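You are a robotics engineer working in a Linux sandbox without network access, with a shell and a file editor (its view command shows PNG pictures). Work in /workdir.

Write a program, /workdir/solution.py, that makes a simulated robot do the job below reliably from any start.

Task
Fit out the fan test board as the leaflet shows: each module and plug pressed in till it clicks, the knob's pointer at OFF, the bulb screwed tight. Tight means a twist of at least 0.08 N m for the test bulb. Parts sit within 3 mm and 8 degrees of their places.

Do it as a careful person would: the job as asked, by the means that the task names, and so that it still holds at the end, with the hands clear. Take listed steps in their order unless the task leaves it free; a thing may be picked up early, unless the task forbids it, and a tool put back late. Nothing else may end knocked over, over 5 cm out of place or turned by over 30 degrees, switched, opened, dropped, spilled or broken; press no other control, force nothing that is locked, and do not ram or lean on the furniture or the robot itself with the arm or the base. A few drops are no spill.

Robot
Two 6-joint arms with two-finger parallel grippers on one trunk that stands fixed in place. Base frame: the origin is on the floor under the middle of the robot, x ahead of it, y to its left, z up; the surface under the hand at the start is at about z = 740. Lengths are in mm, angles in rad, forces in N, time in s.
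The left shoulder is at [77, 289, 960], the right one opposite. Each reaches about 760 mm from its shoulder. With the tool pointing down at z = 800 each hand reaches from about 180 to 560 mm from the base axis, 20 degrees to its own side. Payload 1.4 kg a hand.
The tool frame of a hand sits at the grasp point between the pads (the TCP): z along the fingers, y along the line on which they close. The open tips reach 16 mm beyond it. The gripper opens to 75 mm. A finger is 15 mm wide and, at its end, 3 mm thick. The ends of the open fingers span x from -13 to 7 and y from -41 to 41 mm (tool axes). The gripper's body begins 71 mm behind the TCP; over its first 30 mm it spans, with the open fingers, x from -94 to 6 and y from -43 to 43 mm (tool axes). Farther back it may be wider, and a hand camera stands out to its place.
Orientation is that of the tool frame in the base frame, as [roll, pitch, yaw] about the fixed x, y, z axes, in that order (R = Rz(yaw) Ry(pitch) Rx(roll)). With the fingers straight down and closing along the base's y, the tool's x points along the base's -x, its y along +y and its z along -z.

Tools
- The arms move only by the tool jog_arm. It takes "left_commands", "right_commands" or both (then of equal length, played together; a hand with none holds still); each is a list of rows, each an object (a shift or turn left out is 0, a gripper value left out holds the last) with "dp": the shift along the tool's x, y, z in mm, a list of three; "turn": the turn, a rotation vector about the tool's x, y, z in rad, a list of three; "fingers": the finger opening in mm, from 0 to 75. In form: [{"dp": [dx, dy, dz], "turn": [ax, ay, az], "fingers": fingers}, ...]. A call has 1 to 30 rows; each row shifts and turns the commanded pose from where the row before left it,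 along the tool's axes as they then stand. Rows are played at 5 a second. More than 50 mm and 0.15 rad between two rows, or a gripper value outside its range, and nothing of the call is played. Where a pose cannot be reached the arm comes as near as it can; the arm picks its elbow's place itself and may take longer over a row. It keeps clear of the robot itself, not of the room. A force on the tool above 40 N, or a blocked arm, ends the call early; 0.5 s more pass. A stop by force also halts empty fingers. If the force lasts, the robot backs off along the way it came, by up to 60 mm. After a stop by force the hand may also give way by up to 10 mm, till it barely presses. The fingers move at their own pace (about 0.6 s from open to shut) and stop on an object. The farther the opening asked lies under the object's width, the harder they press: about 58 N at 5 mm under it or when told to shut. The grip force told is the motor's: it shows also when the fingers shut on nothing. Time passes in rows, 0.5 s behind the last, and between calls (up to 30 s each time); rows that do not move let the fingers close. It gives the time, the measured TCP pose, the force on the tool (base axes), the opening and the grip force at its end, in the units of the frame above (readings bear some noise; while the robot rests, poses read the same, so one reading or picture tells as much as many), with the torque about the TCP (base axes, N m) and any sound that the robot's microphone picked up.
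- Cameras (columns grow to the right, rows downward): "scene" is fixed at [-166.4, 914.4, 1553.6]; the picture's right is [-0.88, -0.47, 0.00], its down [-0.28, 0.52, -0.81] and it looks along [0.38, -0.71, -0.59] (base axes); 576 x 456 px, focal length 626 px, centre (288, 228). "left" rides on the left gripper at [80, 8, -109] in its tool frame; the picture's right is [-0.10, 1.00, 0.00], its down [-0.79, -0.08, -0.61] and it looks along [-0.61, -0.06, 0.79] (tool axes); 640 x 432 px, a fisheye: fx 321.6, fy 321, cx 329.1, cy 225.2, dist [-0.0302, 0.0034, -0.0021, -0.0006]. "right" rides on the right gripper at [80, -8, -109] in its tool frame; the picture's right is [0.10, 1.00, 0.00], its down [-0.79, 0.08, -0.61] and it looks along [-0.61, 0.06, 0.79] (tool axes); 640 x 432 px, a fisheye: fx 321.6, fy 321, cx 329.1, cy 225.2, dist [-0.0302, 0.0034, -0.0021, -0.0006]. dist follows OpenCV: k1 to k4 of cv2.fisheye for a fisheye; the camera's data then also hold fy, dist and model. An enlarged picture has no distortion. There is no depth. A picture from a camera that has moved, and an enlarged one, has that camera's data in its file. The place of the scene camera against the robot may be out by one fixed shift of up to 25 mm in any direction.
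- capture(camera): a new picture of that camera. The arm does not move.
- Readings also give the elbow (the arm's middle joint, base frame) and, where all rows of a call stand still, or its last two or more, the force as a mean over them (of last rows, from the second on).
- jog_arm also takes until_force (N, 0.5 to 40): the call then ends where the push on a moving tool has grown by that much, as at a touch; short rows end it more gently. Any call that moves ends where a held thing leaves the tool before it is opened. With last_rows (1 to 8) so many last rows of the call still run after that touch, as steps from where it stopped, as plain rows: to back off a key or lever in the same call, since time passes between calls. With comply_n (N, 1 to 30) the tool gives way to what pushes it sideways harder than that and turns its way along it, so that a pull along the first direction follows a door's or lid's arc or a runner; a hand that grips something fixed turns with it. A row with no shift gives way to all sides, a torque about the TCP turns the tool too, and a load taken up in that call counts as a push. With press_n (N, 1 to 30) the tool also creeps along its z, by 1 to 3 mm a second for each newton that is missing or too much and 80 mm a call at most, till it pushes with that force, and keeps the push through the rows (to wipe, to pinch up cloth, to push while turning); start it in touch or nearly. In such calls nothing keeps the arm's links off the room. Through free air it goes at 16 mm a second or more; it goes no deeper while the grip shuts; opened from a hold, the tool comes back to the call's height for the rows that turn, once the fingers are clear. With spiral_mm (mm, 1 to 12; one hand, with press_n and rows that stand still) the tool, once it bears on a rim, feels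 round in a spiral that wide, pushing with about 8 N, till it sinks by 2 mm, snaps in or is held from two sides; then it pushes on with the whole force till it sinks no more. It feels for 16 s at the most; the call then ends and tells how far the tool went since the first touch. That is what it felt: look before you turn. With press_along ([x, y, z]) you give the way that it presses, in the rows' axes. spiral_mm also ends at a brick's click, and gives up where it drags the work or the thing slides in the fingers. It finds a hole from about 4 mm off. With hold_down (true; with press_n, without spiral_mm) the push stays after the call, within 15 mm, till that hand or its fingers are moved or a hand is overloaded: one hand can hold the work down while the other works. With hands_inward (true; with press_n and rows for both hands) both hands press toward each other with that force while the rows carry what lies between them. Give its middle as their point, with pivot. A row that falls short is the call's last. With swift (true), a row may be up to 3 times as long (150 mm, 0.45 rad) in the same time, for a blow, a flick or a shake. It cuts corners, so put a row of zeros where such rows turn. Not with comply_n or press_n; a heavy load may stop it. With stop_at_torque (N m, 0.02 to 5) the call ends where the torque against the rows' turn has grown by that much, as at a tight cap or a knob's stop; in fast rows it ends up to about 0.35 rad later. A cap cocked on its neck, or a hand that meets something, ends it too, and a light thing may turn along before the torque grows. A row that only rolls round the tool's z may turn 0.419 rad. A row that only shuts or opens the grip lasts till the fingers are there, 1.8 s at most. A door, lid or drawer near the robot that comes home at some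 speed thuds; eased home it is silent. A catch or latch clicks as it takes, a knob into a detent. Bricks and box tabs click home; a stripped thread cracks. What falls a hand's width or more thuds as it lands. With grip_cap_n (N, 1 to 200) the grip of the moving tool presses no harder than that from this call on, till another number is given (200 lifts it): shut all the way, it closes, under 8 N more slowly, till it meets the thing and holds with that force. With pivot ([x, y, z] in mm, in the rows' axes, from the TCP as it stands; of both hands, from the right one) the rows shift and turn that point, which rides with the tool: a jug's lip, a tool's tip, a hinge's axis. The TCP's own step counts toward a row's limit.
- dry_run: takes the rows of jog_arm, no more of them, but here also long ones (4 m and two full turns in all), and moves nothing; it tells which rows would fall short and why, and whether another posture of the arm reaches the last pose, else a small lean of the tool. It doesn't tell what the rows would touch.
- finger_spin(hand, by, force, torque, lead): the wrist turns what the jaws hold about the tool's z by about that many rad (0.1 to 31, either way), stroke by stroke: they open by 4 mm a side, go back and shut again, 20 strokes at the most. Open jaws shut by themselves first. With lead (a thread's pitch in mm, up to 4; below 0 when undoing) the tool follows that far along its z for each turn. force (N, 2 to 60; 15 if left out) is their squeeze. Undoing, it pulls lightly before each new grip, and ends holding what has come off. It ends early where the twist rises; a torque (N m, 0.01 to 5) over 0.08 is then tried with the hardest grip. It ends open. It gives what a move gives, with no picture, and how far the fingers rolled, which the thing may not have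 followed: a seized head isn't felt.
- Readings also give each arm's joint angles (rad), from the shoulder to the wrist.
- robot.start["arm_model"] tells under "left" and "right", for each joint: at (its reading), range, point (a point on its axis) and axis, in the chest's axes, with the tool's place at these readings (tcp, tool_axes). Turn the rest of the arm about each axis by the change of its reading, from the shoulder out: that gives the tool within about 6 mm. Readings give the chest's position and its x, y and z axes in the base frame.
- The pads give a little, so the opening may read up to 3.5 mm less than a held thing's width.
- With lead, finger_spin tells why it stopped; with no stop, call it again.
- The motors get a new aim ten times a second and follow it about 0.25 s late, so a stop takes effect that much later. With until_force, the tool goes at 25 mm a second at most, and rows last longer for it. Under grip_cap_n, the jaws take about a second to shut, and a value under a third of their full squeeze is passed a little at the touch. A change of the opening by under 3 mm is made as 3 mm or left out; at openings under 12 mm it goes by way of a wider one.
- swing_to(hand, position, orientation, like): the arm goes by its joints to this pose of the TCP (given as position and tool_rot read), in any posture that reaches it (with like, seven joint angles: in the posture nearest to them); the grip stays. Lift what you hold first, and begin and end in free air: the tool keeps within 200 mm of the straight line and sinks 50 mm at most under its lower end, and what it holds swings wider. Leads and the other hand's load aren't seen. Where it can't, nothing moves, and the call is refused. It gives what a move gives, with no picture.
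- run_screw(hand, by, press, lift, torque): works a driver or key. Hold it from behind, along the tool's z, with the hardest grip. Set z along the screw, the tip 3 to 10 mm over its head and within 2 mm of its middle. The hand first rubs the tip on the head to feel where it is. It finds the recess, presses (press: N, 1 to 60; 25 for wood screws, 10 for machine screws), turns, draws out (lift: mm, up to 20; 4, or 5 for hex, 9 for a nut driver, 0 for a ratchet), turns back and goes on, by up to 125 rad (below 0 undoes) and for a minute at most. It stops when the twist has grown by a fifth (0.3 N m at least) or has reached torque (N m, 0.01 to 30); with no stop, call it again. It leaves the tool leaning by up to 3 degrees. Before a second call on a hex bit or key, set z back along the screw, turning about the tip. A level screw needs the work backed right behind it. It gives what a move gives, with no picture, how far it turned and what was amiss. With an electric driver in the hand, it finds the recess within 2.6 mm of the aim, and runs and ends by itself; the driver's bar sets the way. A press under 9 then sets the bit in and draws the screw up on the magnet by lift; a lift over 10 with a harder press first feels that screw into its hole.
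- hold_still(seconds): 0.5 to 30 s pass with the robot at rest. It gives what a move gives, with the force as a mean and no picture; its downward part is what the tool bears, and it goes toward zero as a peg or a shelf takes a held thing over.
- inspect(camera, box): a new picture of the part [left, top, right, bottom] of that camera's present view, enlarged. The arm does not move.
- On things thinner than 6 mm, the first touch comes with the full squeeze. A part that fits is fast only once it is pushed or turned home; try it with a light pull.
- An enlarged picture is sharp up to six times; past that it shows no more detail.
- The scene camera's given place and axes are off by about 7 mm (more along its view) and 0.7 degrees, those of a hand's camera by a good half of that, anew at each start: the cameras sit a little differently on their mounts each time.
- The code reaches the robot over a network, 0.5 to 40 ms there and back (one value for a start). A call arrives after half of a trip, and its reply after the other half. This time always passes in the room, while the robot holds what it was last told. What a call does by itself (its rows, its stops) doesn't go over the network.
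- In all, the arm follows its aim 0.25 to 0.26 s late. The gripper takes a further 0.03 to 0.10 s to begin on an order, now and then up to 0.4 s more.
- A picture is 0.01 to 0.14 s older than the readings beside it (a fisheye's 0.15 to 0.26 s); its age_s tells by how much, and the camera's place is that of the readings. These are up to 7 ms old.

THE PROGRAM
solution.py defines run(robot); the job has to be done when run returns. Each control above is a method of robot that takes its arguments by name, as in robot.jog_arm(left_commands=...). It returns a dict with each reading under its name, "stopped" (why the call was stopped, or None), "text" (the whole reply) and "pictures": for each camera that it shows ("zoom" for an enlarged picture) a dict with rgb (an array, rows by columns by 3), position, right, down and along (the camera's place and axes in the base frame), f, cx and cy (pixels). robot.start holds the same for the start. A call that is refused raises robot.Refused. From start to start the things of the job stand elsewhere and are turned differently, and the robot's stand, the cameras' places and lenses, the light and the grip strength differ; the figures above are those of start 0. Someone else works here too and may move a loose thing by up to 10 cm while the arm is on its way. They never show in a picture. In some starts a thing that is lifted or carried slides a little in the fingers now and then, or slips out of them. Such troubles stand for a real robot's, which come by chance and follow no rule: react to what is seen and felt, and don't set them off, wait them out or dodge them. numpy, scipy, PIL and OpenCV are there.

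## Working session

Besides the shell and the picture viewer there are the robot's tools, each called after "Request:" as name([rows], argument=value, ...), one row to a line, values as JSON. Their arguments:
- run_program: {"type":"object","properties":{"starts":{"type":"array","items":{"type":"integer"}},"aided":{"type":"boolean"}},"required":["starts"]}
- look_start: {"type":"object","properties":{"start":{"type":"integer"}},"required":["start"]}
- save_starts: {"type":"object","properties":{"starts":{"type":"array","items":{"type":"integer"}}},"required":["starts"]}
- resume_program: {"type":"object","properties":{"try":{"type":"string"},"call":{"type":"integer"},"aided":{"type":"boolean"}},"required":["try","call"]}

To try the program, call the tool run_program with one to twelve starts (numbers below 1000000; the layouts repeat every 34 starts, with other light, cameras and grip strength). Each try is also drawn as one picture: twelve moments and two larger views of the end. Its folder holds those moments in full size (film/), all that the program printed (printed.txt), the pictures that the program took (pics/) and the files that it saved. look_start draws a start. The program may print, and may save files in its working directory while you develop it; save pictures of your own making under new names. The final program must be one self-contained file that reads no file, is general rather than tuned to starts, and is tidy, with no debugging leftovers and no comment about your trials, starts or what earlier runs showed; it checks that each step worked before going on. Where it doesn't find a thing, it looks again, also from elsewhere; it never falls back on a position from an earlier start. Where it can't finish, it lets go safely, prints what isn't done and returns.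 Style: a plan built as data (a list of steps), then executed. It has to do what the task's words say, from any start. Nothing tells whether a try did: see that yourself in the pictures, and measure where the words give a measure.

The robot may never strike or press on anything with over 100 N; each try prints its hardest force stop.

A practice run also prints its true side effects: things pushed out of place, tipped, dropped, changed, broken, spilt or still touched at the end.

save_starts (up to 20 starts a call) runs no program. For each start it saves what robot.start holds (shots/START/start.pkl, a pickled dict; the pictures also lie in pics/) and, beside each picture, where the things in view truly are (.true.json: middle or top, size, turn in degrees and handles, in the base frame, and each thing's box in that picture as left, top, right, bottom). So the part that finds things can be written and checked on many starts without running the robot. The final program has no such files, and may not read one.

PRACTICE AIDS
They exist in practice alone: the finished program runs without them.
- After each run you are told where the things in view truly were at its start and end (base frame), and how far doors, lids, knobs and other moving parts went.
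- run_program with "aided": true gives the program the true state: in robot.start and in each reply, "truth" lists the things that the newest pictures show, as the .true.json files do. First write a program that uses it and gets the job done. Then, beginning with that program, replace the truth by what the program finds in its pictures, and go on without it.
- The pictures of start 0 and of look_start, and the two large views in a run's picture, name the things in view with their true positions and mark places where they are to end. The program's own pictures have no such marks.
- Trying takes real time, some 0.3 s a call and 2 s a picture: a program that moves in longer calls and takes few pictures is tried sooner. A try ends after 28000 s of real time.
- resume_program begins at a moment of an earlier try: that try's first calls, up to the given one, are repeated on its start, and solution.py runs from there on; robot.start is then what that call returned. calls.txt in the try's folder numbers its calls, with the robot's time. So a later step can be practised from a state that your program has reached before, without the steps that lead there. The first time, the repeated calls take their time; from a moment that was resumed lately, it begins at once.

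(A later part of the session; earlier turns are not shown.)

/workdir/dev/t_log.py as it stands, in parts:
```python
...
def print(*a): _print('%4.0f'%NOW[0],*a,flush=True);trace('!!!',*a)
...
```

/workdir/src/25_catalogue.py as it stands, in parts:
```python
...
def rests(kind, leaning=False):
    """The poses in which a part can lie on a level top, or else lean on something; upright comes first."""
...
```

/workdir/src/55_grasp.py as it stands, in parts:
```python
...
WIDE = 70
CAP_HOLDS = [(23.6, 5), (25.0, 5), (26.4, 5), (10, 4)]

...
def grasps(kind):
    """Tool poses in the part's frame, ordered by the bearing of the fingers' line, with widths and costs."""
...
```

```bash
cd /workdir; cat src/10_geom.py | sed -n 1,94p; cat dev/g6.py; cat dev/t_chaos.py dev/t_go.py
```

```text
# ---------------------------------------------------------------- rigid motions, one or many at a time

def norm(v):
    return np.sqrt(np.square(v).sum(-1))


def unit(v):
    return v / np.maximum(norm(v)[..., None], 1e-12)


def about(axis, angle):
    R, i, j = np.zeros(np.shape(angle) + (3, 3)), (axis + 1) % 3, (axis + 2) % 3
    R[..., axis, axis] = 1
    R[..., i, i] = R[..., j, j] = np.cos(angle)
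    R[..., j, i] = np.sin(angle)
    R[..., i, j] = -R[..., j, i]
    return R


rx, ry, rz = (partial(about, axis) for axis in range(3))


def frame(R=np.eye(3), p=(0, 0, 0)):
    T = np.zeros(np.broadcast_shapes(np.shape(R)[:-2], np.shape(p)[:-1]) + (4, 4))
    T[..., :3, :3], T[..., :3, 3], T[..., 3, 3] = R, p, 1
    return T


def shift(x=0, y=0, z=0):
    return frame(p=np.stack(np.broadcast_arrays(x, y, z), -1))


def inv(T):
    R = T[..., :3, :3].swapaxes(-1, -2)
    return frame(R, -(R @ T[..., :3, 3:])[..., 0])


def apply(T, points):
    return np.asarray(points) @ T[..., :3, :3].swapaxes(-1, -2) + (T[..., :3, 3] if np.ndim(points) == 1 else T[..., None, :3, 3])


def turn(vector):
    return Rotation.from_rotvec(np.array(vector, float)).as_matrix()


def turn_of(R):
    return Rotation.from_matrix(np.array(R)).as_rotvec()


def twist(x):
    """The motion made of a shift x[:3] and a rotation vector x[3:]."""
    return frame(turn(x[..., 3:]), x[..., :3])


def twist_of(T):
    return np.concatenate([T[..., :3, 3], turn_of(T[..., :3, :3])], -1)


def offset(now, goal):
    """The shift and the turn, along the base's axes, from one pose to another."""
    return np.r_[goal[:3, 3] - now[:3, 3], turn_of(goal[:3, :3] @ now[:3, :3].T)]


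def between(start, goal, shares):
    step = np.multiply.outer(shares, offset(start, goal))
    return frame(turn(step[..., 3:]) @ start[:3, :3], start[:3, 3] + step[..., :3])


def adjoint(T):
    """Carries small twists from the frame T into the frame that T is given in."""
    R, (x, y, z) = T[:3, :3], T[:3, 3]
    A = np.zeros((6, 6))
    A[:3, :3] = A[3:, 3:] = R
    A[:3, 3:] = np.array([[0, -z, y], [z, 0, -x], [-y, x, 0]]) @ R
    return A


def stiffness(mm, degrees):
    """Information matrix of a pose that is known to so many mm and degrees along its axes."""
    return np.diag(1 / np.r_[np.broadcast_to(mm, 3), np.radians(np.broadcast_to(degrees, 3))] ** 2)


def wrap(a):
    return (a + np.pi) % (2 * np.pi) - np.pi


def heading(v):
    return np.arctan2(v[..., 1], v[..., 0])


def grid(*axes):
    return np.stack(np.meshgrid(*axes, indexing="ij"), -1).reshape(-1, len(axes)).astype(float)


"""planner-level test of tumbled parts: LAYOUTS(comma) [kind..]"""
from dev.g1 import *
import dev.lib as lib
OUT=[]
class Done(Exception): pass
def tipped(part,pose):
    sh=part.shape;R=pose[:3,:3]
    best=max(((up,rest) for rest in rests(part.kind) for up in likenesses(part.kind)@rest[2,:3]@R.T),key=lambda p:p[0][2])[0]
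    if best[2]<.9999: R=turn(unit(np.cross(best,UP))*math.acos(best[2]))@R
    return stood(sh,R,[*apply(pose,sh.centre)[:2],TABLE])
def take(cell,part,g,choose):
    OUT.append('%s%s%.1f[%s w%d]'%('fetch' if g.back is not UP else '',g.arm.hand[0].upper(),g.cost,desc(part.pose@g.tool),g.width)+('('+part.kind+')')*(part is not TARGET[0]))
    hold(g.arm,part,g);cell.tried=g;g.arm.strikes=0;part.pose=shift(z=45)@part.pose
def put_down(cell,arm,goal):
    part=arm.part;arm.part=None;part.pose=tipped(part,goal);cell.shun();OUT.append('put%s'%np.round(goal[2,:3],1).tolist())
def hand_over(cell,giver,g,pose):
    part=giver.part;giver.part=None;hold(g.arm,part,g);part.pose=pose;OUT.append('hand[w%d]'%g.width)
def enter(cell,arm,seat):
    OUT.append('seat%.1f'%seatings(cell,arm,seat)[1].min());raise Done
def shove(cell,part): raise Trouble('shove')
for f in (take,put_down,hand_over,enter,shove): setattr(lib,f.__name__,f)
lib.trace=lambda *a:None
TARGET=[None]
def trial(k,n,rest,seed):
    c=cell_for(k);rng=np.random.default_rng(seed)
    for s in PLAN[:n]:
        p=next(p for p in c.parts if p.kind==s.kind and p not in c.fitted);p.pose=seat_of(c,s).pose;c.fitted.append(p)
    s=PLAN[n];same=[p for p in c.parts if p.kind==s.kind and p not in c.fitted];part=same[0]
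    for p in same[1:]: c.parts.remove(p)
    c.at_hand=list(c.parts);spots=free_spots(c,part);TARGET[0]=part
    part.pose=frame(rz(rng.uniform(0,6.3)),spots[rng.integers(len(spots))])@rest;OUT.clear()
    try:
        for _ in range(14): advance(c,s)
    except Done: return True
    except Trouble as e: OUT.append(str(e))
    return False
if __name__=='__main__':
  bad=tot=moves=0
  for k in [int(a) for a in sys.argv[1].split(',')]:
    for n,s in enumerate(PLAN):
        if n and PLAN[n-1].kind==s.kind or sys.argv[2:] and s.kind not in sys.argv[2:]: continue
        for r,rest in enumerate(rests(s.kind)):
            if r==0 and s.kind not in LOOSE: continue
            t=time.time();ok=trial(k,n,rest,k*100+n*7+r);tot+=1;bad+=not ok;moves+=len(OUT)
            if not ok or len(OUT)>int(os.environ.get('N',6)): print(k,s.kind,rest[2,:3].round(1),'OK' if ok else 'FAIL',len(OUT),' '.join(OUT)[:int(os.environ.get('W',150))],'%.0fs'%(time.time()-t),flush=True)
  print('failed',bad,'of',tot,'moves',moves)


CHAOS={'2':(3,4),'9':(3,4),'0':(3,4),'12':(3,4)}.get(START,(0,0));_crng=np.random.default_rng(int(START) if START.isdigit() else 0)
_DROP=set(_crng.choice(18,CHAOS[0],replace=False).tolist());_SLIDE=set(_crng.choice(18,CHAOS[1],replace=False).tolist())
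_follow=Arm.follow
def follow(arm,path,speed,fingers=None,force=0):
    k=len(CELL[0].fitted)
    if arm.part and speed==180 and k in _DROP:
        _DROP.remove(k);n=int(_crng.integers(2,len(path)));_follow(arm,path[:n],speed,fingers)
        print('CHAOS drop',arm.part.kind,arm.part.middle.round())
        part,arm.part=arm.part,None;arm.grip(arm.gap+14);arm.part=part;arm.grip(arm.pinched-12.5)
    if arm.part and speed==180 and k in _SLIDE:
        _SLIDE.remove(k);x=np.array([_crng.normal(0,2),0,-abs(_crng.normal(0,3)),0,_crng.normal(0,.1),0]);M=shift(z=11)@twist(x)@shift(z=-11)
        print('CHAOS slide',arm.part.kind,deg6(x));arm.held=M@arm.held
        if arm.first_held is not None: arm.first_held=M@arm.first_held
    _follow(arm,path,speed,fingers,force)
Arm.follow=follow
_perform=perform
def perform(cell,step):
    try: _perform(cell,step)
    except Exception as e:
        import traceback
        print('FAILED',step.kind,repr(e) if isinstance(e,Trouble) else traceback.format_exc())
        for arm in cell.arms:
            if arm.part:
                try: lay_aside(cell,arm)
                except Trouble: raise e
```

```bash
cd /workdir; cat src/50_arm.py; cat src/77_fit.py
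```

```text
# ---------------------------------------------------------------- moving an arm

JOINT_DRAG = np.radians([0.55, 0.66, 0.3, 1.15, 1.25, 0.9])
LOAD_DRAG = np.radians([0, 0.105, 0.13, 0.2, 0.2, 0])
LOAD_DROOP = np.radians([0, 0.028, 0.035, 0, 0, 0])
JOINT_STICK = np.radians([0.3, 0.2, 0.15, 0.8, 0.6, 0.6])
NUDGE_GAIN = np.array([0.65, 1, 1, 0.52, 0.48, 0.5])
JOINT_LAG = np.array([0.06, 0.06, 0.06, 0.15, 0.15, 0.15])
JOINT_SPRING = np.array([80, 80, 80, 10, 10, 10])
GEAR_PLAY = np.radians([0.18, 0, 0, 0, 0, 0])
ROW_TIME, ROW_GRAIN = 0.2, np.repeat([0.1, 1e-4], 3)


class Trouble(Exception):
    """A step didn't go as it should."""


class Arm:
    """One arm with its hand and camera. Poses are true ones, joint angles are as they read at ease."""

    def __init__(self, robot, hand):
        self.robot, self.hand, self.side = robot, hand, SIDES[hand]
        self.model = Calibration(self.side)
        self.lens, self.white = robot.start["pictures"][hand], np.ones(3)
        self.q = self.command = self.read(robot.start)
        self.flank, self.more_drag, self.more_droop = np.zeros((3, 6))
        self.stick = np.array([JOINT_STICK, JOINT_STICK])
        self.gap, self.reply = robot.start[hand + "_grip_width"], robot.start
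        self.told = chain(self.side, self.q)[0]
        self.part, self.held, self.first_held = None, np.eye(4), None
        self.pinched, self.strikes, self.clicks = 0.0, 0, 0

    def read(self, reply):
        """The joint angles that agree best with the joint and the tool readings."""
        q = np.delete(np.array(reply[self.hand + "_joint angles"], float), 2)
        told = frame(Rotation.from_euler("xyz", reply[self.hand + "_tool_rot"]).as_matrix(), reply[self.hand + "_position"])
        weights = np.array([3.3] * 3 + [1100] * 3)
        J = jacobian(self.side, q) * weights[:, None]
        return q + np.linalg.solve(J.T @ J + np.eye(6) * 1700 ** 2, J.T @ (offset(chain(self.side, q)[0], told) * weights))

    def note(self, reply, idle=False):
        """Takes in a reply. Motors that pull read ahead of their links; idle joints are known to have stayed."""
        q = self.read(reply)
        lead = self.command - self.holding(q)
        q = q - GEAR_PLAY * np.tanh(lead / math.radians(0.16)) - GEAR_GIVE * JOINT_SPRING * lead
        self.q = np.where(idle & (abs(q - self.q) < math.radians(0.15)), self.q, q)
        self.gap, self.reply = reply[self.hand + "_grip_width"], reply
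        self.listen(reply)
        if self.part:
            self.part.pose = self.tool @ self.held

    def listen(self, reply):
        """Counts the parts that are heard to snap in, less those that pop out again."""
        sounds = str(reply.get("heard"))
        self.clicks += sounds.count("snap") - sounds.count("pop")

    @property
    def tool(self):
        return self.model.tool(self.q)

    @property
    def slipped(self):
        return self.part is not None and self.gap < self.pinched - 7

    @property
    def doubt(self):
        """How much farther off things may seem than they are, as a nearly straight arm lies short of its readings."""
        points = chain(self.side, self.q)[1]
        return 12 * stretch(self.q) * unit(points[3] - points[1])

    def slopes(self, point):
        """How a point of the tool's frame shifts, and the tool turns, with each joint."""
        return jacobian(self.side, self.q + self.model.errors[:6], point)

    def drag(self, q):
        """How far each joint trails its command."""
        return JOINT_DRAG + LOAD_DRAG * abs(load(self.side, q))

    def holding(self, q):
        """The command under which the joints rest at q with no pull either way."""
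        weight = 8e-9 * self.part.shape.volume if self.part else 0
        return q - LOAD_DROOP * load(self.side, q) - self.more_droop + weight * jacobian(self.side, q, (0, 0, 20))[..., 2, :] / JOINT_SPRING

    def pushing(self, q, force, point=(0, 0, 8)):
        """The command under which the tool, held at q, presses down with force N through a point of its frame."""
        levers = jacobian(self.side, q + self.model.errors[:6], point)[..., 2, :] / 1000
        return self.holding(q) - force * levers * (1 / JOINT_SPRING + GEAR_GIVE)

    def resting(self, q, way):
        """The command that holds q with the play taken up on the flank that the last motion, which went this way, has left."""
        self.flank = np.where(abs(way) > 0.5, np.sign(way), self.flank)
        return self.holding(q) + 1.9 * GEAR_PLAY * self.flank

    def reach(self, T):
        q = self.model.joints(T)
        if np.isnan(q).any():
            raise Trouble("out of reach")
        return q

    def row(self, pose):
        """The row that takes the robot's commanded pose to pose. The robot rounds it, which mustn't add up."""
        step = (twist_of(inv(self.told) @ pose) / ROW_GRAIN).round() * ROW_GRAIN
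        self.told = self.told @ twist(step)
        return {"dp": step[:3].tolist(), "turn": step[3:].tolist()}

    def send(self, commands, fingers=None, idle=False, **options):
        """Plays joint commands, a row each, or more where a row would be too long."""
        commands = np.array([self.command, *commands])
        poses = chain(self.side, commands)[0]
        steps = twist_of(inv(poses[:-1]) @ poses[1:])
        counts = 1 + np.maximum(norm(steps[:, :3]) / 43, norm(steps[:, 3:]) / 0.13).astype(int)
        commands = np.vstack([np.linspace(a, b, n + 1)[1:] for a, b, n in zip(commands, commands[1:], counts)])
        for batch in np.array_split(commands, math.ceil(len(commands) / 30)):
            rows = [self.row(pose) for pose in chain(self.side, batch)[0]]
            if fingers is not None:
                rows[0]["fingers"] = float(fingers)
            reply = self.robot.jog_arm(**{self.hand + "_commands": rows}, **options)
            fault = reply["stopped"] or ("out of reach" in reply["text"] and "it can't go there")
            self.command = self.holding(self.read(reply)) if fault else batch[-1]
            self.note(reply, idle)
            if fault:
                self.anchor()
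                raise Trouble(f"the {self.hand} arm was stopped: {fault}")
            if self.slipped:
                raise Trouble(f"the {self.part.kind} has slipped out")

    def anchor(self):
        """Sets the robot's commanded pose, which rows only shift and turn, to a known one where the arm is."""
        self.command = self.holding(self.q)
        T = chain(self.side, self.command)[0]
        position, angles = T[:3, 3].round(1), Rotation.from_matrix(T[:3, :3]).as_euler("xyz").round(4)
        self.told = frame(Rotation.from_euler("xyz", angles).as_matrix(), position)
        with suppress(self.robot.Refused):
            self.note(self.robot.swing_to(hand=self.hand, position=position.tolist(), orientation=angles.tolist(),
                                          like=np.insert(self.command, 2, 0).tolist()))

    def follow(self, path, speed, fingers=None, force=0):
        """Runs along joint angles that are given closely, leading the joints by their friction and lag, and pressing down with force N."""
        poses = chain(self.side, path)[0]
        steps = twist_of(inv(poses[:-1]) @ poses[1:])
        length = np.r_[0, np.cumsum(np.max([norm(steps[:, :3]), 330 * norm(steps[:, 3:]), 260 * abs(np.diff(path, axis=0)).max(1)], 0))]
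        count = 3 + int(length[-1] / (speed * ROW_TIME))
        strides = np.minimum(np.minimum(np.arange(count), np.arange(count)[::-1]) + 0.7, 3)
        marks = np.r_[0, np.cumsum(strides)] / strides.sum() * length[-1]
        path = np.array([np.interp(marks, length, column) for column in path.T]).T
        rate = np.diff(path, axis=0) / ROW_TIME
        way = np.tanh(np.diff(path, axis=0) / strides[:, None] * strides.sum() / math.radians(0.2))
        commands = self.pushing(path[1:], force) + way * (self.drag(path[1:]) + self.more_drag)
        commands[:-1] += (rate[:-1] + rate[1:]) / 2 * JOINT_LAG
        self.send([*commands, commands[-1], self.resting(path[-1], way[-1])], fingers)
        if speed > 35 and not force:
            self.learn(way[-1] * (abs(way[-1]) > 0.9), path[-1], 0.2)

    def glide(self, goal, speed=60.0, fingers=None):
        """Moves the tool straight to the pose goal."""
        self.follow(self.reach(between(self.tool, goal, np.linspace(0, 1, 12))), speed, fingers)

    def learn(self, way, goal, rate):
        """Takes a shortfall in free air as a sign of more friction, or of a pull against that way."""
        short = rate / 2 * np.clip(way * (goal - self.q), -0.006, 0.006)
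        self.more_drag = np.clip(self.more_drag + short, -0.3 * JOINT_DRAG - 0.002, 0.4 * JOINT_DRAG + 0.002)
        self.more_droop = np.clip(self.more_droop - way * short, -0.005, 0.005)

    def nudge(self, step):
        """Turns joints by small angles against their friction: shoulder and elbow by a steady pull, the others by a pulse."""
        way, before = np.sign(step) * (abs(step) > math.radians(0.04)), self.q
        entries, steady = ((way > 0) * 1, np.arange(6)), (way != 0) & (NUDGE_GAIN == 1)
        kick = self.holding(before) + way * (self.drag(before) + self.stick[entries] + abs(step) / NUDGE_GAIN)
        pull, kick = np.where(steady, kick, self.resting(before, 0 * way)), np.where(way != 0, kick, self.resting(before, 0 * way))
        self.send([pull] * (2 if steady.any() else 0) + [kick] + [self.resting(before + way * abs(step), way)] * 2, idle=way == 0)
        moved = way * (self.q - before)
        lesson = np.clip(0.5 * (abs(step) - moved) / NUDGE_GAIN + 0.002 * (moved < 0.0006), -0.006, 0.006)
        self.stick[entries] = np.clip(self.stick[entries] + abs(way) * lesson, JOINT_STICK - 0.01, JOINT_STICK + 0.018)

    def settle(self, goal, held=np.eye(4), mm=(0.7, 0.7, 1.2), degrees=(1, 1, 0.8), tries=6, slant=(0, 0)):
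        """Nudges the arm till the frame held, given in the tool's, is at goal within mm and degrees along the base's axes.

        With slant, the goal shifts sideways by so much for each mm that the frame is too high.
        """
        weights = np.diag(1 / np.r_[mm, np.radians(degrees)])
        weights[:2, 2] = -np.divide(slant, mm[:2])
        for attempt in range(tries + 1):
            off = weights @ offset(self.tool @ held, goal)
            if abs(off).max() < 1 or attempt == tries:
                return abs(off).max()
            J = weights @ self.slopes(held[:3, 3])
            for joints in ([3], [4], [3, 4], [3, 4, 5], [0, 3, 4, 5], [1, 3, 4, 5], [2, 3, 4, 5], [0, 1, 3, 4, 5], range(6)):
                step = np.zeros(6)
                step[joints] = np.linalg.solve(J[:, joints].T @ J[:, joints] + np.eye(len(joints)) * 30 ** 2, J[:, joints].T @ off)
                if abs(off - J @ step).max() < 0.7:
                    break
            self.nudge(step)

    def grip(self, opening, force=200):
        self.send([self.command], np.clip(opening, 0, 75), grip_cap_n=force)

    def shoot(self, points):
        """An enlarged picture that takes in the points, as far as the camera sees them. A nearly straight arm is slow to come to rest."""
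        if stretch(self.q) > 0.15:
            self.note(self.robot.hold_still(seconds=1))
        c = apply(inv(self.tool @ self.model.mount), points)
        aside = np.minimum(np.arctan2(norm(c[:, :2]), c[:, 2]), 0.8)
        uv = unit(c[:, :2]) * (aside * self.lens["f"])[:, None] + [self.lens["cx"], self.lens["cy"]]
        size = np.array(self.lens["rgb"].shape[1::-1])
        low = np.clip(uv.min(0), 0, size - 40)
        box = np.r_[low, np.clip(uv.max(0), low + 40, size)].round().astype(int)
        reply = self.robot.inspect(camera=self.hand, box=box.tolist())
        self.listen(reply)
        return View(reply["pictures"]["zoom"], self.tool @ self.model.mount, finger_covers(self.tool, self.gap, 1.0), self.white)


def lazy_route(nodes, passable):
    """The shortest way from the first node to the second, trying only the links that it would take."""
    cost, tried = cdist(nodes * [1.6, 1.6, 1.2, 1, 1, 1], nodes * [1.6, 1.6, 1.2, 1, 1, 1]) + 0.5, set()
    for _ in range(150):
        before = dijkstra(cost, indices=1, return_predecessors=True)[1]
        if before[0] < 0:
            break
        way = [0]
        while way[-1] != 1:
            way.append(before[way[-1]])
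        for a, b in zip(way, way[1:]):
            if (a, b) not in tried and not passable(nodes[a], nodes[b]):
                cost[a, b] = cost[b, a] = 0
                break
            tried.add((a, b))
        else:
            return way
    return None


# ---------------------------------------------------------------- pressing in and screwing

TIGHT = 1.5 * 0.08


def press(arm, pose, aim, force):
    """Leans on the held part, which is at pose, straight down with force N; then eases off, or the robot would take the arm for blocked."""
    q = arm.reach(pose @ inv(aim))
    rest, full = arm.holding(q), arm.pushing(q, force, aim[:3, 3])
    arm.send([(arm.command + full) / 2, full, full, full, rest + (full - rest) * 0.1 / max(abs(full - rest).max(), 0.1)])


def land(arm, rim, aim):
    """Lets the held part down by the shoulder alone, which keeps it on its line, and tells whether it went in.

    The bulb finds its own way, and is held lightly, or its thread would lever the holder loose.
    """
    if arm.part.kind == "bulb":
        arm.grip(arm.gap - 14, 5)
        arm.follow(arm.reach(between(arm.tool, shift(z=-7.5) @ rim @ inv(aim), np.linspace(0, 1, 8))), 8, force=1)
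        trace("eased", deg6(offset(rim, arm.tool @ aim)))  #dev
        if (rim - arm.tool @ aim)[2, 3] > 4:
            return True
        arm.grip(arm.gap - 14, squeeze(arm.part))
    else:
        arm.nudge(np.eye(6)[1] * ((arm.tool @ aim - rim)[2, 3] + 2.5) / -arm.slopes(aim[:3, 3])[2, 1])
    for force in (7, 13):
        press(arm, shift(z=-1) @ arm.tool @ aim, aim, force)
        trace("leaned", deg6(offset(rim, arm.tool @ aim)))  #dev
        if (rim - arm.tool @ aim)[2, 3] > 2.5:
            return True
    return False


def enter(cell, arm, seat):
    """Lines the held part up over its seat and starts it in."""
    part, watching, misses = arm.part, False, 0
    loose = np.array([1, 1, 1, 1, 1, 1 if LOOKS[part.kind][1] else 0.15])
    for _ in range(20):
        goals, costs = seatings(cell, arm, seat)
        if np.isinf(costs).all():
            return
        rim = shift(z=seat.depth) @ goals[np.argmin(costs + 0.4 * norm(turn_of(goals[:, :3, :3] @ part.pose[:3, :3].T)))]
        off = offset(part.pose, rim) * loose
        if norm(off[:2]) > 15 or norm(off[3:]) > 0.2:
            cell.park(cell.other(arm))
            cell.travel(arm, arm.reach(shift(z=20) @ rim @ inv(arm.held)))
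            watching = False
        if not watching and (part.kind == "capacitor" or misses > 1):
            watching = watch(cell, arm)
        aim = sight(cell, arm, watching)
        if in_seat(part, seat):
            arm.held = aim
            return
        sweep = arm.slopes(aim[:3, 3])[:3, 1]
        low = shift(*(4 * sweep / sweep[2])) @ rim
        off = offset(part.pose, low) * loose
        trace("seen", deg6(-off))  #dev
        if norm(off[:2]) > 15 or norm(off[3:]) > 0.2:
            continue
        if norm(off[:2]) > 5 or norm(off[3:]) > 0.08:
            arm.glide(shift(z=max(-off[2], 3)) @ low @ inv(aim), 40)
        far = norm(off[:3]) > 4 or norm(off[3:]) > 0.05
        if far:
            arm.glide(low @ inv(aim), 40)
        before = arm.tool @ aim
        worst = arm.settle(low, aim, (0.35, 0.35, 2.2), (1.5, 1.5, 0.7 / loose[5]), 4, sweep[:2] / sweep[2])
        trace("settled %.1f" % worst, deg6(offset(low, arm.tool @ aim)))  #dev
        if far or norm(offset(before, arm.tool @ aim)[:2]) > 1.5 or worst > 1.7:
            continue
        if land(arm, rim, aim):
            arm.held = aim
            part.pose = arm.tool @ aim
            return
        misses += 1
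        arm.send([arm.holding(arm.q)])
        sight(cell, arm, watching)  #dev
        trace("missed", deg6(offset(rim, part.pose)))  #dev
        arm.glide(shift(z=6) @ arm.tool, 35)
        if misses == 6:
            break
    raise Trouble(f"the {part.kind} won't enter")


def grip_seated(cell, part, seat, grip, force):
    """Grips a part that stands in its seat; gives how high that is, and the seat's pose as the arm reads it."""
    arm = grip.arm
    if np.isinf(grip.cost):
        raise Trouble(f"no grip on the {part.kind} in its seat")
    if norm(offset(arm.tool, seat.pose @ grip.tool) * [1, 1, 0.5, 100, 100, 100]) > 20:
        cell.park(cell.other(arm))
        hover(cell, Thing(part.kind, shift(z=(part.pose - seat.pose)[2, 3]) @ seat.pose), grip)
    height, reading = measure_seated(cell, arm, part, seat)
    heart = apply(grip.tool, [0, 0, 10])[2] * UP
    part.pose = reading @ frame(p=apply(part.pose, heart) - apply(seat.pose, heart)) @ seat.pose
    close_on(part, grip, force)
    return height, reading @ seat.pose


def press_home(cell, part, seat):
    """Presses a part that is in its seat till it clicks, and lets go. Where the click or the depth is amiss, the camera has to decide."""
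    for attempt in range(3):
        arm = cell.holder(part)
        if not arm:
            prospects = Prospects(cell, part, seat)
            grip = prospects.grip(prospects.seated + prospects.costs + np.where(prospects.widths < WIDE, 0, 5))
            arm = grip.arm
            grip_seated(cell, part, seat, grip, 200)
        goal, aim = nearest_twin(part, seat), arm.held
        arm.glide(goal @ inv(aim), 35)
        for force in (13, 20, 25, 29, 33):
            if cell.clicks < cell.due:
                with suppress(Trouble):
                    press(arm, goal, aim, force)
                trace("F", force, deg6(offset(goal, arm.tool @ aim)), cell.clicks - cell.due, arm.reply["stopped"] or "")  #dev
                if force == 20 and cell.clicks < cell.due and (part.pose - goal)[2, 3] > seat.depth - 4.5:
                    arm.send([arm.holding(arm.q)])
                    arm.glide(shift(z=12) @ arm.tool, 35)
                    raise Trouble(f"the {part.kind} is caught on the rim")
        height = (part.pose - goal)[2, 3]
        arm.send([arm.holding(arm.reach(shift(z=height * (height > 3.2)) @ goal @ inv(aim)))] * 2)
        clicked, height = cell.clicks >= cell.due, (part.pose - goal)[2, 3]
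        home = clicked and height < 3.2
        if not home:
            with suppress(Trouble):
                height = measure_seated(cell, arm, part, seat)[0]
            home = height < (2 if clicked else 0.8 * attempt if attempt else -np.inf)
        release(cell, arm)
        cell.park(cell.other(arm))
        withdraw(arm)
        if home:
            cell.due = cell.clicks
            return
        trace("!!! not home", clicked, height)  #dev
        cell.due = max(cell.due, cell.clicks + 1)
    raise Trouble(f"the {part.kind} hasn't clicked home, and stands {height:.1f} mm high")


def stroke(cell, arm, part, axis, force, bite=80):
    """Turns the gripped bulb clockwise about the upright line through axis, so many degrees at a go, till the room ends or the bulb holds back.

    Lets go; gives the way back, and the twist that the wrist's lag shows.
    """
    path = frame(p=axis) @ frame(rz(np.radians(np.arange(0, -81, -5)))) @ frame(p=-axis) @ arm.tool
    free = np.isfinite(grip_costs(cell.around(part), arm, path, arm.gap + 8, 1, 2))
    path, done, off = (shift(z=-0.04 * np.arange(len(path))) @ path)[:np.r_[free, False].argmin()], 0, np.zeros(6)
    arm.part = None
    while done < len(path) - 1 and off[5] * JOINT_SPRING[5] < TIGHT and norm(off[:2]) < 3.5:
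        arm.follow(arm.reach(path[done:done + bite // 5 + 1]), 75, force=force)
        done = min(done + bite // 5, len(path) - 1)
        off = offset(path[done], arm.tool)
        trace("stroke", 5 * done, deg6(off), cell.clicks - cell.due)  #dev
    arm.grip(arm.gap + 15)
    return path[done::-1], off[5] * JOINT_SPRING[5]


def screw_tight(cell, part, seat):
    """Turns the bulb that is in its holder till it goes no deeper and has twice borne a tight twist.

    The grip is light, so that the fingers slip before the holder comes loose, and grows only if they slip too soon.
    """
    arm, heights, turned, force, borne = cell.holder(part), [], [0], 6, 0
    if arm:
        cell.park(cell.other(arm))
        stroke(cell, arm, part, seat.pose[:3, 3], 5)
        withdraw(arm)
    grip = Prospects(cell, part, seat).screwing_grip()
    arm, grip = grip.arm, grip._replace(tool=grip.tool @ shift(x=3.5))
    for _ in range(40):
        height, place = grip_seated(cell, part, seat, grip, force)
        heights.append(height)
        stalled = max(turned[-1] - angle for before, angle in zip(heights, turned) if before - height < 0.15 + 0.002 * (turned[-1] - angle))
        if height < 2 and stalled > 35 and (borne >= 2 or force > 15):
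            release(cell, arm)
            return withdraw(arm)
        lean = (place - part.pose)[:3, 3] * [1, 1, 0]
        if norm(lean) > 0.8:
            arm.settle(frame(p=lean) @ arm.tool, mm=(0.5, 0.5, 3), degrees=(2.5, 2.5, 4), tries=4)
        back, torque = stroke(cell, arm, part, place[:3, 3], 5 if height > 5 else 1, 80 if height > 2.4 else 20)
        borne += height < 2 and torque >= TIGHT
        force = min(force + 2 * (stalled > 35 and torque < TIGHT), 16)
        turned.append(turned[-1] + 5 * len(back) - 5)
        if len(back) > 1:
            arm.follow(arm.reach(back), 140)
    raise Trouble("the bulb doesn't come tight")
```

```bash
cd /workdir; cat dev/g1.py | head -40; cat > dev/g8.py <<'E'
from dev.g1 import *
for kind in ("capacitor socket","main switch","three-pin socket","fan regulator"):
    T,w,c,n=grasps(kind)
    w=w.reshape(4,-1,len(CAP_HOLDS)); tilts=np.arange(-172.5,181,7.5)
    print(kind)
    for b in (0,1):
        for h in range(len(CAP_HOLDS)):
            ok=np.isfinite(w[b,:,h]); print('  b',b,CAP_HOLDS[h],set(w[b,ok,h].round(1)),tilts[ok].astype(int).tolist())
    print([r[2,:3].round(2).tolist() for r in rests(kind)])
E
python3 -m dev.g8; grep -n "def pointing" -A8 src/*.py
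```

```text
from dev.fake import *
def cell_for(k):
    b,R,F,E,A=pickle.load(open(f'/workdir/tmp/found{k}.pkl','rb'));c=Cell(Fake(0));c.board=b
    for a in c.arms:a.model=Calibration(a.side,E[a.hand])
    c.fixed=furniture(b)+[Thing(n,p,RACKS[n][1]) for n,p in R];c.parts=[Thing(n,p) for n,p in F];return c
def desc(T):
    z=T[:3,2];return '%d@%d%s'%(np.degrees(np.arccos(min(1,-z[2]))),np.degrees(heading(z)) if z[2]>-.999 else np.degrees(heading(-T[:3,0])),'h' if T[2,0]>.05 else '')
def hold(arm,part,g): arm.part,arm.held,arm.gap=part,inv(g.tool),g.width-1.5
if __name__=='__main__':
  for k in [int(a) for a in sys.argv[1:]]:
    c=cell_for(k);done=[];t=time.time();out=[]
    for s in PLAN:
        t1=time.time();seat=Seat(c.board@shift(s.x,s.y,s.z),s.depth);o=s.kind[:9]+':';easy=True
        part=min((p for p in c.parts if p.kind==s.kind and p not in done),key=lambda p:norm(p.middle-[380,-100,750]))
        for hop in range(6):
            P=Prospects(c,part,seat);arm=c.holder(part)
            if not arm:
                g=P.best_grip(True);arm=g.arm;fetch=g.back is not UP
                o+=' %s%s%.1f[%s w%d]'%('fetch' if fetch else '',arm.hand[0].upper(),FETCH-g.cost if fetch else g.cost,desc(part.pose@g.tool),g.width if g.width<99 else 0)
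                if fetch and g.cost>FETCH: o+=' FAIL';easy=False;break
                easy&=not fetch and g.width<WIDE;hold(arm,part,g)
            goals,costs=seatings(c,arm,seat);cs=costs.min()
            ch,g,M=P.best_meeting(arm) if cs>REGRIP+1 else (np.inf,0,0);cp,place=P.best_place(arm) if cs>REGRIP+1 and (ch>HAND_OVER+2.5 or part.pose[2,2]>.9) else (np.inf,0)
            if np.isinf(min(cs,ch,cp)): o+=' STUCK';easy=False;break
            if cs<=min(ch,cp): o+=' seat%.1f[%s]'%(cs,desc(goals[costs.argmin()]@inv(arm.held)));easy&=cs<3;break
            easy=False
            if ch<cp: o+=' hand%.1f[%s+%s]'%(ch,desc(M@inv(arm.held)),desc(M@g.tool));arm.part=None;hold(g.arm,part,g);part.pose=M
            else: o+=' put%.1f'%cp;arm.part=None;part.pose=place
        for a in c.arms:a.part=None
        part.pose=seat.pose;done.append(part)
        if not easy: out.append(o+' %.0fs'%(time.time()-t1))
    print(k,c.board[:2,3].round(),'%.0fs\n  '%(time.time()-t),'\n   '.join(out))
capacitor socket
  b 0 (23.6, 5) {np.float64(44.0)} [-165, -150, -135, -120, -105, -90, -75, -67, -60, -52, -45, -37, -30, -22, -15, -7, 0, 7, 15, 22, 30, 37, 45, 52, 60, 67, 75, 90, 105, 120, 135, 150, 165, 180]
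  b 0 (25.0, 5) {np.float64(44.0)} [-165, -150, -135, -120, -105, -90, -75, -67, -60, -52, -45, -37, -30, -22, -15, -7, 0, 7, 15, 22, 30, 37, 45, 52, 60, 67, 75, 90, 105, 120, 135, 150, 165, 180]
  b 0 (26.4, 5) {np.float64(44.0)} [-165, -150, -135, -120, -105, -90, -75, -67, -60, -52, -45, -37, -30, -22, -15, -7, 0, 7, 15, 22, 30, 37, 45, 52, 60, 67, 75, 90, 105, 120, 135, 150, 165, 180]
  b 0 (10, 4) {np.float64(40.0)} [180]
  b 1 (23.6, 5) {np.float64(74.0)} [-165, -150, -135, -120, -105, -90, -75, -67, -60, -52, -45, -37, -30, -22, -15, -7, 0, 7, 15, 22, 30, 37, 45, 52, 60, 67, 75, 90, 105, 120, 135, 150, 165, 180]
  b 1 (25.0, 5) {np.float64(74.0)} [-165, -150, -135, -120, -105, -90, -75, -67, -60, -52, -45, -37, -30, -22, -15, -7, 0, 7, 15, 22, 30, 37, 45, 52, 60, 67, 75, 90, 105, 120, 135, 150, 165, 180]
  b 1 (26.4, 5) {np.float64(74.0)} [-165, -150, -135, -120, -105, -90, -75, -67, -60, -52, -45, -37, -30, -22, -15, -7, 0, 7, 15, 22, 30, 37, 45, 52, 60, 67, 75, 90, 105, 120, 135, 150, 165, 180]
  b 1 (10, 4) {np.float64(70.0)} [180]
[[0.0, 0.0, 1.0], [0.0, 0.0, -1.0], [-0.0, 0.99, 0.13], [0.99, -0.0, 0.13]]
main switch
  b 0 (23.6, 5) {np.float64(44.0)} [-165, -150, -135, -120, -105, -90, -75, -67, -60, -52, -45, -37, -30, -22, -15, -7, 0, 7, 15, 22, 30, 37, 45, 52, 60, 67, 75, 90, 105, 120, 135, 150, 165, 180]
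  b 0 (25.0, 5) {np.float64(44.0)} [-165, -150, -135, -120, -105, -90, -75, -67, -60, -52, -45, -37, -30, -22, -15, -7, 0, 7, 15, 22, 30, 37, 45, 52, 60, 67, 75, 90, 105, 120, 135, 150, 165, 180]
  b 0 (26.4, 5) {np.float64(44.0)} [-165, -150, -135, -120, -105, -90, -75, -67, -60, -52, -45, -37, -30, -22, -15, -7, 0, 7, 15, 22, 30, 37, 45, 52, 60, 67, 75, 90, 105, 120, 135, 150, 165, 180]
  b 0 (10, 4) {np.float64(40.0)} [180]
  b 1 (23.6, 5) {np.float64(26.0)} [-165, -150, -135, -120, -105, -90, -75, -67, -60, -52, -45, -37, -30, -22, -15, -7, 0, 7, 15, 22, 30, 37, 45, 52, 60, 67, 75, 90, 105, 120, 135, 150, 165, 180]
  b 1 (25.0, 5) {np.float64(26.0)} [-165, -150, -135, -120, -105, -90, -75, -67, -60, -52, -45, -37, -30, -22, -15, -7, 0, 7, 15, 22, 30, 37, 45, 52, 60, 67, 75, 90, 105, 120, 135, 150, 165, 180]
  b 1 (26.4, 5) {np.float64(26.0)} [-165, -150, -135, -120, -105, -90, -75, -67, -60, -52, -45, -37, -30, -22, -15, -7, 0, 7, 15, 22, 30, 37, 45, 52, 60, 67, 75, 90, 105, 120, 135, 150, 165, 180]
  b 1 (10, 4) {np.float64(22.0)} [180]
[[0.0, 0.0, 1.0], [-0.99, 0.0, 0.13], [0.0, -0.0, -1.0], [0.5, 0.0, -0.87], [-0.0, -0.99, 0.13]]
three-pin socket
  b 0 (23.6, 5) {np.float64(44.0)} [-165, -150, -135, -120, -105, -90, -75, -67, -60, -52, -45, -37, -30, -22, -15, -7, 0, 7, 15, 22, 30, 37, 45, 52, 60, 67, 75, 90, 105, 120, 135, 150, 165, 180]
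  b 0 (25.0, 5) {np.float64(44.0)} [-165, -150, -135, -120, -105, -90, -75, -67, -60, -52, -45, -37, -30, -22, -15, -7, 0, 7, 15, 22, 30, 37, 45, 52, 60, 67, 75, 90, 105, 120, 135, 150, 165, 180]
  b 0 (26.4, 5) {np.float64(44.0)} [-165, -150, -135, -120, -105, -90, -75, -67, -60, -52, -45, -37, -30, -22, -15, -7, 0, 7, 15, 22, 30, 37, 45, 52, 60, 67, 75, 90, 105, 120, 135, 150, 165, 180]
  b 0 (10, 4) {np.float64(40.0)} [180]
  b 1 (23.6, 5) {np.float64(48.0)} [-165, -150, -135, -120, -105, -90, -75, -67, -60, -52, -45, -37, -30, -22, -15, -7, 0, 7, 15, 22, 30, 37, 45, 52, 60, 67, 75, 90, 105, 120, 135, 150, 165, 180]
  b 1 (25.0, 5) {np.float64(48.0)} [-165, -150, -135, -120, -105, -90, -75, -67, -60, -52, -45, -37, -30, -22, -15, -7, 0, 7, 15, 22, 30, 37, 45, 52, 60, 67, 75, 90, 105, 120, 135, 150, 165, 180]
  b 1 (26.4, 5) {np.float64(48.0)} [-165, -150, -135, -120, -105, -90, -75, -67, -60, -52, -45, -37, -30, -22, -15, -7, 0, 7, 15, 22, 30, 37, 45, 52, 60, 67, 75, 90, 105, 120, 135, 150, 165, 180]
  b 1 (10, 4) {np.float64(44.0)} [180]
[[0.0, 0.0, 1.0], [0.0, 0.0, -1.0], [-0.0, 0.99, 0.13], [-0.0, -0.99, 0.13], [-0.99, 0.0, 0.13], [0.99, -0.0, 0.13]]
fan regulator
  b 0 (23.6, 5) {np.float64(44.0)} [-165, -150, -135, -120, -105, -90, -75, -67, -60, -52, -45, -37, -30, -22, -15, -7, 0, 7, 15, 22, 30, 37, 45, 52, 60, 67, 75, 90, 105, 120, 135, 150, 165, 180]
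  b 0 (25.0, 5) {np.float64(44.0)} [-165, -150, -135, -120, -105, -90, -75, -67, -60, -52, -45, -37, -30, -22, -15, -7, 0, 7, 15, 22, 30, 37, 45, 52, 60, 67, 75, 90, 105, 120, 135, 150, 165, 180]
  b 0 (26.4, 5) {np.float64(44.0)} [-165, -150, -135, -120, -105, -90, -75, -67, -60, -52, -45, -37, -30, -22, -15, -7, 0, 7, 15, 22, 30, 37, 45, 52, 60, 67, 75, 90, 105, 120, 135, 150, 165, 180]
  b 0 (10, 4) {np.float64(40.0)} [180]
  b 1 (23.6, 5) {np.float64(48.0)} [-165, -150, -135, -120, -105, -90, -75, -67, -60, -52, -45, -37, -30, -22, -15, -7, 0, 7, 15, 22, 30, 37, 45, 52, 60, 67, 75, 90, 105, 120, 135, 150, 165, 180]
  b 1 (25.0, 5) {np.float64(48.0)} [-165, -150, -135, -120, -105, -90, -75, -67, -60, -52, -45, -37, -30, -22, -15, -7, 0, 7, 15, 22, 30, 37, 45, 52, 60, 67, 75, 90, 105, 120, 135, 150, 165, 180]
  b 1 (26.4, 5) {np.float64(48.0)} [-165, -150, -135, -120, -105, -90, -75, -67, -60, -52, -45, -37, -30, -22, -15, -7, 0, 7, 15, 22, 30, 37, 45, 52, 60, 67, 75, 90, 105, 120, 135, 150, 165, 180]
  b 1 (10, 4) {np.float64(44.0)} [180]
[[0.0, 0.0, 1.0], [-0.0, -0.99, 0.13], [-0.0, 0.99, 0.13], [-0.0, 0.48, -0.88], [-0.0, -0.48, -0.88], [0.45, 0.0, -0.89], [-0.45, 0.0, -0.89], [-0.99, 0.0, 0.13], [0.99, -0.0, 0.13], [0.0, -0.0, -1.0]]
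src/35_kinematics.py:66:def pointing(position, yaw=0.0, tilt=0.0):
src/35_kinematics.py-67-    """A tool pose with the fingers closing level, leaning by tilt from straight down towards yaw."""
src/35_kinematics.py-68-    return frame(rz(yaw) @ ry(-tilt) @ DOWN, position)
src/35_kinematics.py-69-
src/35_kinematics.py-70-
src/35_kinematics.py-71-class Calibration:
src/35_kinematics.py-72-    """What lies between an arm's readings and the truth: joint zeros, camera mount and base."""
src/35_kinematics.py-73-
src/35_kinematics.py-74-    SPREAD = np.r_[np.radians([1.5, 1, 1, 3, 1.5, 1.5]), 2.2, 2.2, 5, np.radians([0.35] * 3), 3, 3, 5, np.radians([0.4, 0.5])]
```

```bash
cd /workdir; ./snap.sh before_tumble; grep -n "class Thing" -A14 src/20_shapes.py; sed -i 's/CAP_HOLDS = \[(23.6, 5), (25.0, 5), (26.4, 5), (10, 4)\]/CAP_HOLDS = [(23.6, 5), (25.0, 5), (26.4, 5), (7, 4)]/' src/55_grasp.py; ./build.sh >/dev/null; python3 -m dev.g8 | grep "(7, 4)"; head -20 dev/fake.py; head dev/lib.py; cat build.sh
```

```text
105:class Thing:
106-    """A part or a piece of furniture; pad is the room that is left round it beyond the usual."""
107-
108-    def __init__(self, kind, pose, shape=None, pad=0.0):
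109-        self.kind, self.pose, self.shape, self.pad = kind, pose, shape or SHAPES[kind], pad
110-
111-    @property
112-    def middle(self):
113-        return apply(self.pose, self.shape.centre)
114-
115-
116-def unhidden(points, eye, covers, but=None):
117-    """Which points are hidden from eye by none of the covers: pairs of a thing and the margin round it."""
118-    good = np.ones(len(points), bool)
119-    for thing, margin in covers:
  b 0 (7, 4) {np.float64(40.0)} [-165, -150, -135, -120, -105, -90, 135, 150, 165, 180]
  b 1 (7, 4) {np.float64(70.0)} [-165, -150, -135, -120, -105, -90, 135, 150, 165, 180]
  b 0 (7, 4) {np.float64(40.0)} [-165, -150, -135, -120, -105, -90, 135, 150, 165, 180]
  b 1 (7, 4) {np.float64(22.0)} [-165, -150, -135, -120, -105, -90, 135, 150, 165, 180]
  b 0 (7, 4) {np.float64(40.0)} [-165, -150, -135, -120, -105, -90, 135, 150, 165, 180]
  b 1 (7, 4) {np.float64(44.0)} [-165, -150, -135, -120, -105, -90, 135, 150, 165, 180]
  b 0 (7, 4) {np.float64(40.0)} [-165, -150, -135, -120, -105, -90, 135, 150, 165, 180]
  b 1 (7, 4) {np.float64(44.0)} [-165, -150, -135, -120, -105, -90, 135, 150, 165, 180]
from dev.lib import *
class Fake:
    """kinematic stand-in: joints go exactly where told"""
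    def __init__(s,k):
        s.start=pickle.load(open(f'shots/{k}/start.pkl','rb'));s.q={h:np.delete(np.array(s.start[h+'_joint angles']),2) for h in SIDES};s.gap={h:75 for h in SIDES};s.t=0
    def reply(s):
        r={'stopped':None,'text':''}
        for h in SIDES:
            T=chain(SIDES[h],s.q[h])[0];r.update({h+'_joint angles':np.insert(s.q[h],2,0),h+'_position':T[:3,3],h+'_tool_rot':Rotation.from_matrix(T[:3,:3]).as_euler('xyz'),h+'_grip_width':s.gap[h]})
        return r
    def jog_arm(s,**k):
        for h in SIDES:
            for row in k.get(h+'_commands',[]):
                assert norm(np.array(row['dp']))<50 and norm(np.array(row['turn']))<.15
                s.q[h]=angles(SIDES[h],chain(SIDES[h],s.q[h])[0]@twist(np.r_[row['dp'],row['turn']]));s.gap[h]=row.get('fingers',s.gap[h]);s.t+=.2
        s.t+=.55;return s.reply()
    def inspect(s,**k): return {'pictures':{'zoom':s.start['pictures']['scene']}}
import sys,glob,pickle,json,time,os
sys.path.insert(0,'/workdir'); sys.path.insert(0,'/workdir/dev')
for _f in sorted(glob.glob('/workdir/src/[0-9]*.py')):
    exec(compile(open(_f).read(),_f,'exec'))
from mont import mont
trace=print
def desc(T):
    z=T[:3,2];return '%d@%d%s'%(np.degrees(np.arccos(min(1,-z[2]))),np.degrees(heading(z)) if z[2]>-.999 else np.degrees(heading(-T[:3,0])),'h' if T[2,0]>.05 else '')
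def deg6(x): return np.r_[x[:3],np.degrees(x[3:])]
np.set_printoptions(precision=2,suppress=True,linewidth=170)
#!/bin/sh
cd /workdir; cat src/[0-9]*.py "$@" > solution.py; python3 -m py_compile solution.py
```

```bash
cd /workdir; (N=0 W=260 timeout 560 python3 -m dev.g6 48,22,5,13 "capacitor socket" > tmp/g6a.txt 2>&1 &) ; N=0 W=260 timeout 560 python3 -m dev.g6 48,3,9 "main switch" "pilot lamp" "fan regulator" > tmp/g6b.txt 2>&1; cat tmp/g6a.txt tmp/g6b.txt
```

```text
48 capacitor socket [ 0.  0. -1.] OK 10 fetchL7.5[0@-18 w40] put[0.0, 0.0, -1.0] L0.8[29@-138h w40] put[0.0, 0.0, -1.0] L1.3[29@-108h w40] put[0.0, 0.0, -1.0] L1.6[29@161h w70] put[-0.0, 1.0, 0.1] L2.6[29@120h w74] seat1.0 21s
48 capacitor socket [-0.   1.   0.1] OK 4 L1.7[7@-5 w74] put[-0.0, 1.0, 0.1] L2.1[29@-119h w74] seat1.0 1s
48 capacitor socket [ 1.  -0.   0.1] OK 4 R0.7[44@78h w44] put[0.0, 0.0, 1.0] L2.3[29@-90 w74] seat0.5 3s
22 capacitor socket [ 0.  0. -1.] OK 6 L0.8[29@116h w40] put[0.0, 0.0, -1.0] L1.2[29@-153h w70] put[-0.0, 1.0, 0.1] L2.3[29@-119h w74] seat0.9 2s
22 capacitor socket [-0.   1.   0.1] OK 4 L0.6[7@114h w70] put[-0.0, 1.0, 0.1] L2.3[37@-59h w74] seat0.7 3s
22 capacitor socket [ 1.  -0.   0.1] OK 4 L0.5[29@96h w44] put[0.0, 0.0, 1.0] L2.3[37@0 w74] seat0.6 3s
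5 capacitor socket [ 0.  0. -1.] OK 3 L0.5[0@35 w70] hand[w44] seat0.8 1s
5 capacitor socket [-0.   1.   0.1] OK 3 L0.5[7@136h w70] hand[w44] seat0.8 1s
5 capacitor socket [ 1.  -0.   0.1] OK 2 L1.8[59@26 w44] seat0.6 0s
13 capacitor socket [ 0.  0. -1.] OK 3 R0.5[0@46 w70] hand[w44] seat1.0 1s
13 capacitor socket [-0.   1.   0.1] OK 2 L2.2[29@-128h w74] seat0.9 0s
13 capacitor socket [ 1.  -0.   0.1] OK 4 L0.2[7@62 w44] put[1.0, -0.0, 0.1] L0.6[29@-120h w44] seat1.0 6s
failed 0 of 12 moves 49
48 main switch [-1.   0.   0.1] OK 2 L0.8[37@19 w44] seat0.8 1s
48 main switch [ 0. -0. -1.] OK 4 L0.9[30@122h w40] put[-1.0, 0.0, 0.1] L0.5[14@-150h w44] seat2.4 10s
48 main switch [ 0.5  0.  -0.9] OK 3 R0.2[0@61 w44] hand[w26] seat0.2 1s
48 main switch [-0.  -1.   0.1] OK 4 L0.2[7@-11 w26] put[-0.0, -1.0, 0.1] L0.6[29@89h w26] seat0.9 10s
48 pilot lamp [1.  0.  0.1] OK 2 L2.1[59@-3 w44] seat0.6 0s
48 pilot lamp [-0.4  0.  -0.9] OK 3 R0.6[10@-59 w40] hand[w44] seat0.4 1s
48 pilot lamp [-0.   0.2 -1. ] OK 3 R1.0[28@46 w22] hand[w44] seat0.4 1s
48 pilot lamp [-0.  -1.   0.1] OK 4 L0.8[44@36 w26] put[0.0, 0.0, 1.0] L0.1[0@0 w44] seat0.5 9s
48 fan regulator [-0.  -1.   0.1] OK 2 R0.8[29@126h w48] seat0.9 0s
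48 fan regulator [-0.   1.   0.1] OK 3 R1.4[52@4 w48] hand[w44] seat1.1 0s
48 fan regulator [-0.   0.5 -0.9] OK 3 L0.2[16@66 w48] hand[w44] seat0.9 1s
48 fan regulator [-0.  -0.5 -0.9] OK 3 L0.2[13@-25 w48] hand[w44] seat0.9 1s
48 fan regulator [ 0.4  0.  -0.9] OK 3 R0.2[3@6 w44] hand[w48] seat0.6 1s
48 fan regulator [-0.4  0.  -0.9] OK 3 L0.1[3@111h w44] hand[w48] seat0.4 1s
48 fan regulator [-1.   0.   0.1] OK 3 L0.6[37@-14 w44] hand[w48] seat0.4 1s
48 fan regulator [ 1.  -0.   0.1] OK 3 L0.6[37@-10 w44] hand[w48] seat0.4 1s
48 fan regulator [ 0. -0. -1.] OK 3 L0.3[15@-53 w44] hand[w48] seat0.4 1s
3 main switch [-1.   0.   0.1] OK 2 L1.2[14@-93h w44] seat2.1 0s
3 main switch [ 0. -0. -1.] OK 3 R0.2[0@-4 w44] hand[w26] seat0.3 1s
3 main switch [ 0.5  0.  -0.9] OK 3 R0.2[0@122 w44] hand[w26] seat0.3 1s
3 main switch [-0.  -1.   0.1] OK 3 L0.9[22@46h w22] hand[w44] seat0.5 1s
3 pilot lamp [1.  0.  0.1] OK 3 L1.1[22@-75h w40] hand[w26] seat0.7 1s
3 pilot lamp [-0.4  0.  -0.9] OK 3 L0.3[10@-107 w44] hand[w26] seat0.7 0s
3 pilot lamp [-0.   0.2 -1. ] OK 3 L0.3[1@54 w26] hand[w44] seat0.3 1s
3 pilot lamp [-0.  -1.   0.1] OK 3 L0.7[22@85h w22] hand[w44] seat0.3 1s
3 fan regulator [-0.  -1.   0.1] OK 2 R1.1[37@-62h w48] seat0.7 0s
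3 fan regulator [-0.   1.   0.1] OK 3 L0.2[7@-107h w48] hand[w44] seat0.2 1s
3 fan regulator [-0.   0.5 -0.9] OK 3 L0.2[1@-20 w48] hand[w44] seat0.2 0s
3 fan regulator [-0.  -0.5 -0.9] OK 3 L0.3[1@-136 w48] hand[w44] seat0.2 1s
3 fan regulator [ 0.4  0.  -0.9] OK 3 L0.2[11@-24 w44] hand[w48] seat0.3 1s
3 fan regulator [-0.4  0.  -0.9] OK 3 L0.1[3@-9 w44] hand[w48] seat0.2 0s
3 fan regulator [-1.   0.   0.1] OK 3 L0.2[7@-66 w44] hand[w48] seat0.3 1s
3 fan regulator [ 1.  -0.   0.1] OK 2 R1.4[52@23 w44] seat0.4 0s
3 fan regulator [ 0. -0. -1.] OK 3 L0.3[15@-46 w48] hand[w44] seat0.3 1s
9 main switch [-1.   0.   0.1] OK 3 R0.6[37@91 w44] hand[w26] seat0.2 1s
9 main switch [ 0. -0. -1.] OK 3 R0.6[0@28 w22] hand[w44] seat0.2 1s
9 main switch [ 0.5  0.  -0.9] OK 3 L0.8[14@164h w40] hand[w44] seat1.4 0s
9 main switch [-0.  -1.   0.1] OK 3 R0.9[22@-31h w22] hand[w44] seat0.2 1s
9 pilot lamp [1.  0.  0.1] OK 3 R0.9[7@-27h w40] hand[w26] seat0.6 1s
9 pilot lamp [-0.4  0.  -0.9] OK 3 R0.2[10@143h w44] hand[w26] seat0.6 0s
9 pilot lamp [-0.   0.2 -1. ] OK 3 R0.2[1@2 w26] hand[w44] seat0.2 1s
9 pilot lamp [-0.  -1.   0.1] OK 3 R0.7[22@98h w22] hand[w44] seat0.2 1s
9 fan regulator [-0.  -1.   0.1] OK 2 R0.9[22@-143h w48] seat1.2 0s
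9 fan regulator [-0.   1.   0.1] OK 3 L0.2[7@-80h w48] hand[w44] seat0.3 1s
9 fan regulator [-0.   0.5 -0.9] OK 3 L0.1[1@-27 w48] hand[w44] seat0.2 1s
9 fan regulator [-0.  -0.5 -0.9] OK 3 R0.2[1@60 w48] hand[w44] seat0.3 1s
9 fan regulator [ 0.4  0.  -0.9] OK 3 R0.2[3@-51 w44] hand[w48] seat0.4 1s
9 fan regulator [-0.4  0.  -0.9] OK 3 R0.2[3@81 w44] hand[w48] seat0.4 0s
9 fan regulator [-1.   0.   0.1] OK 3 R0.2[7@-147h w44] hand[w48] seat0.4 1s
9 fan regulator [ 1.  -0.   0.1] OK 2 R1.5[37@28 w44] seat1.2 0s
9 fan regulator [ 0. -0. -1.] OK 3 L0.1[0@-59 w44] hand[w48] seat0.3 0s
failed 0 of 51 moves 148
```

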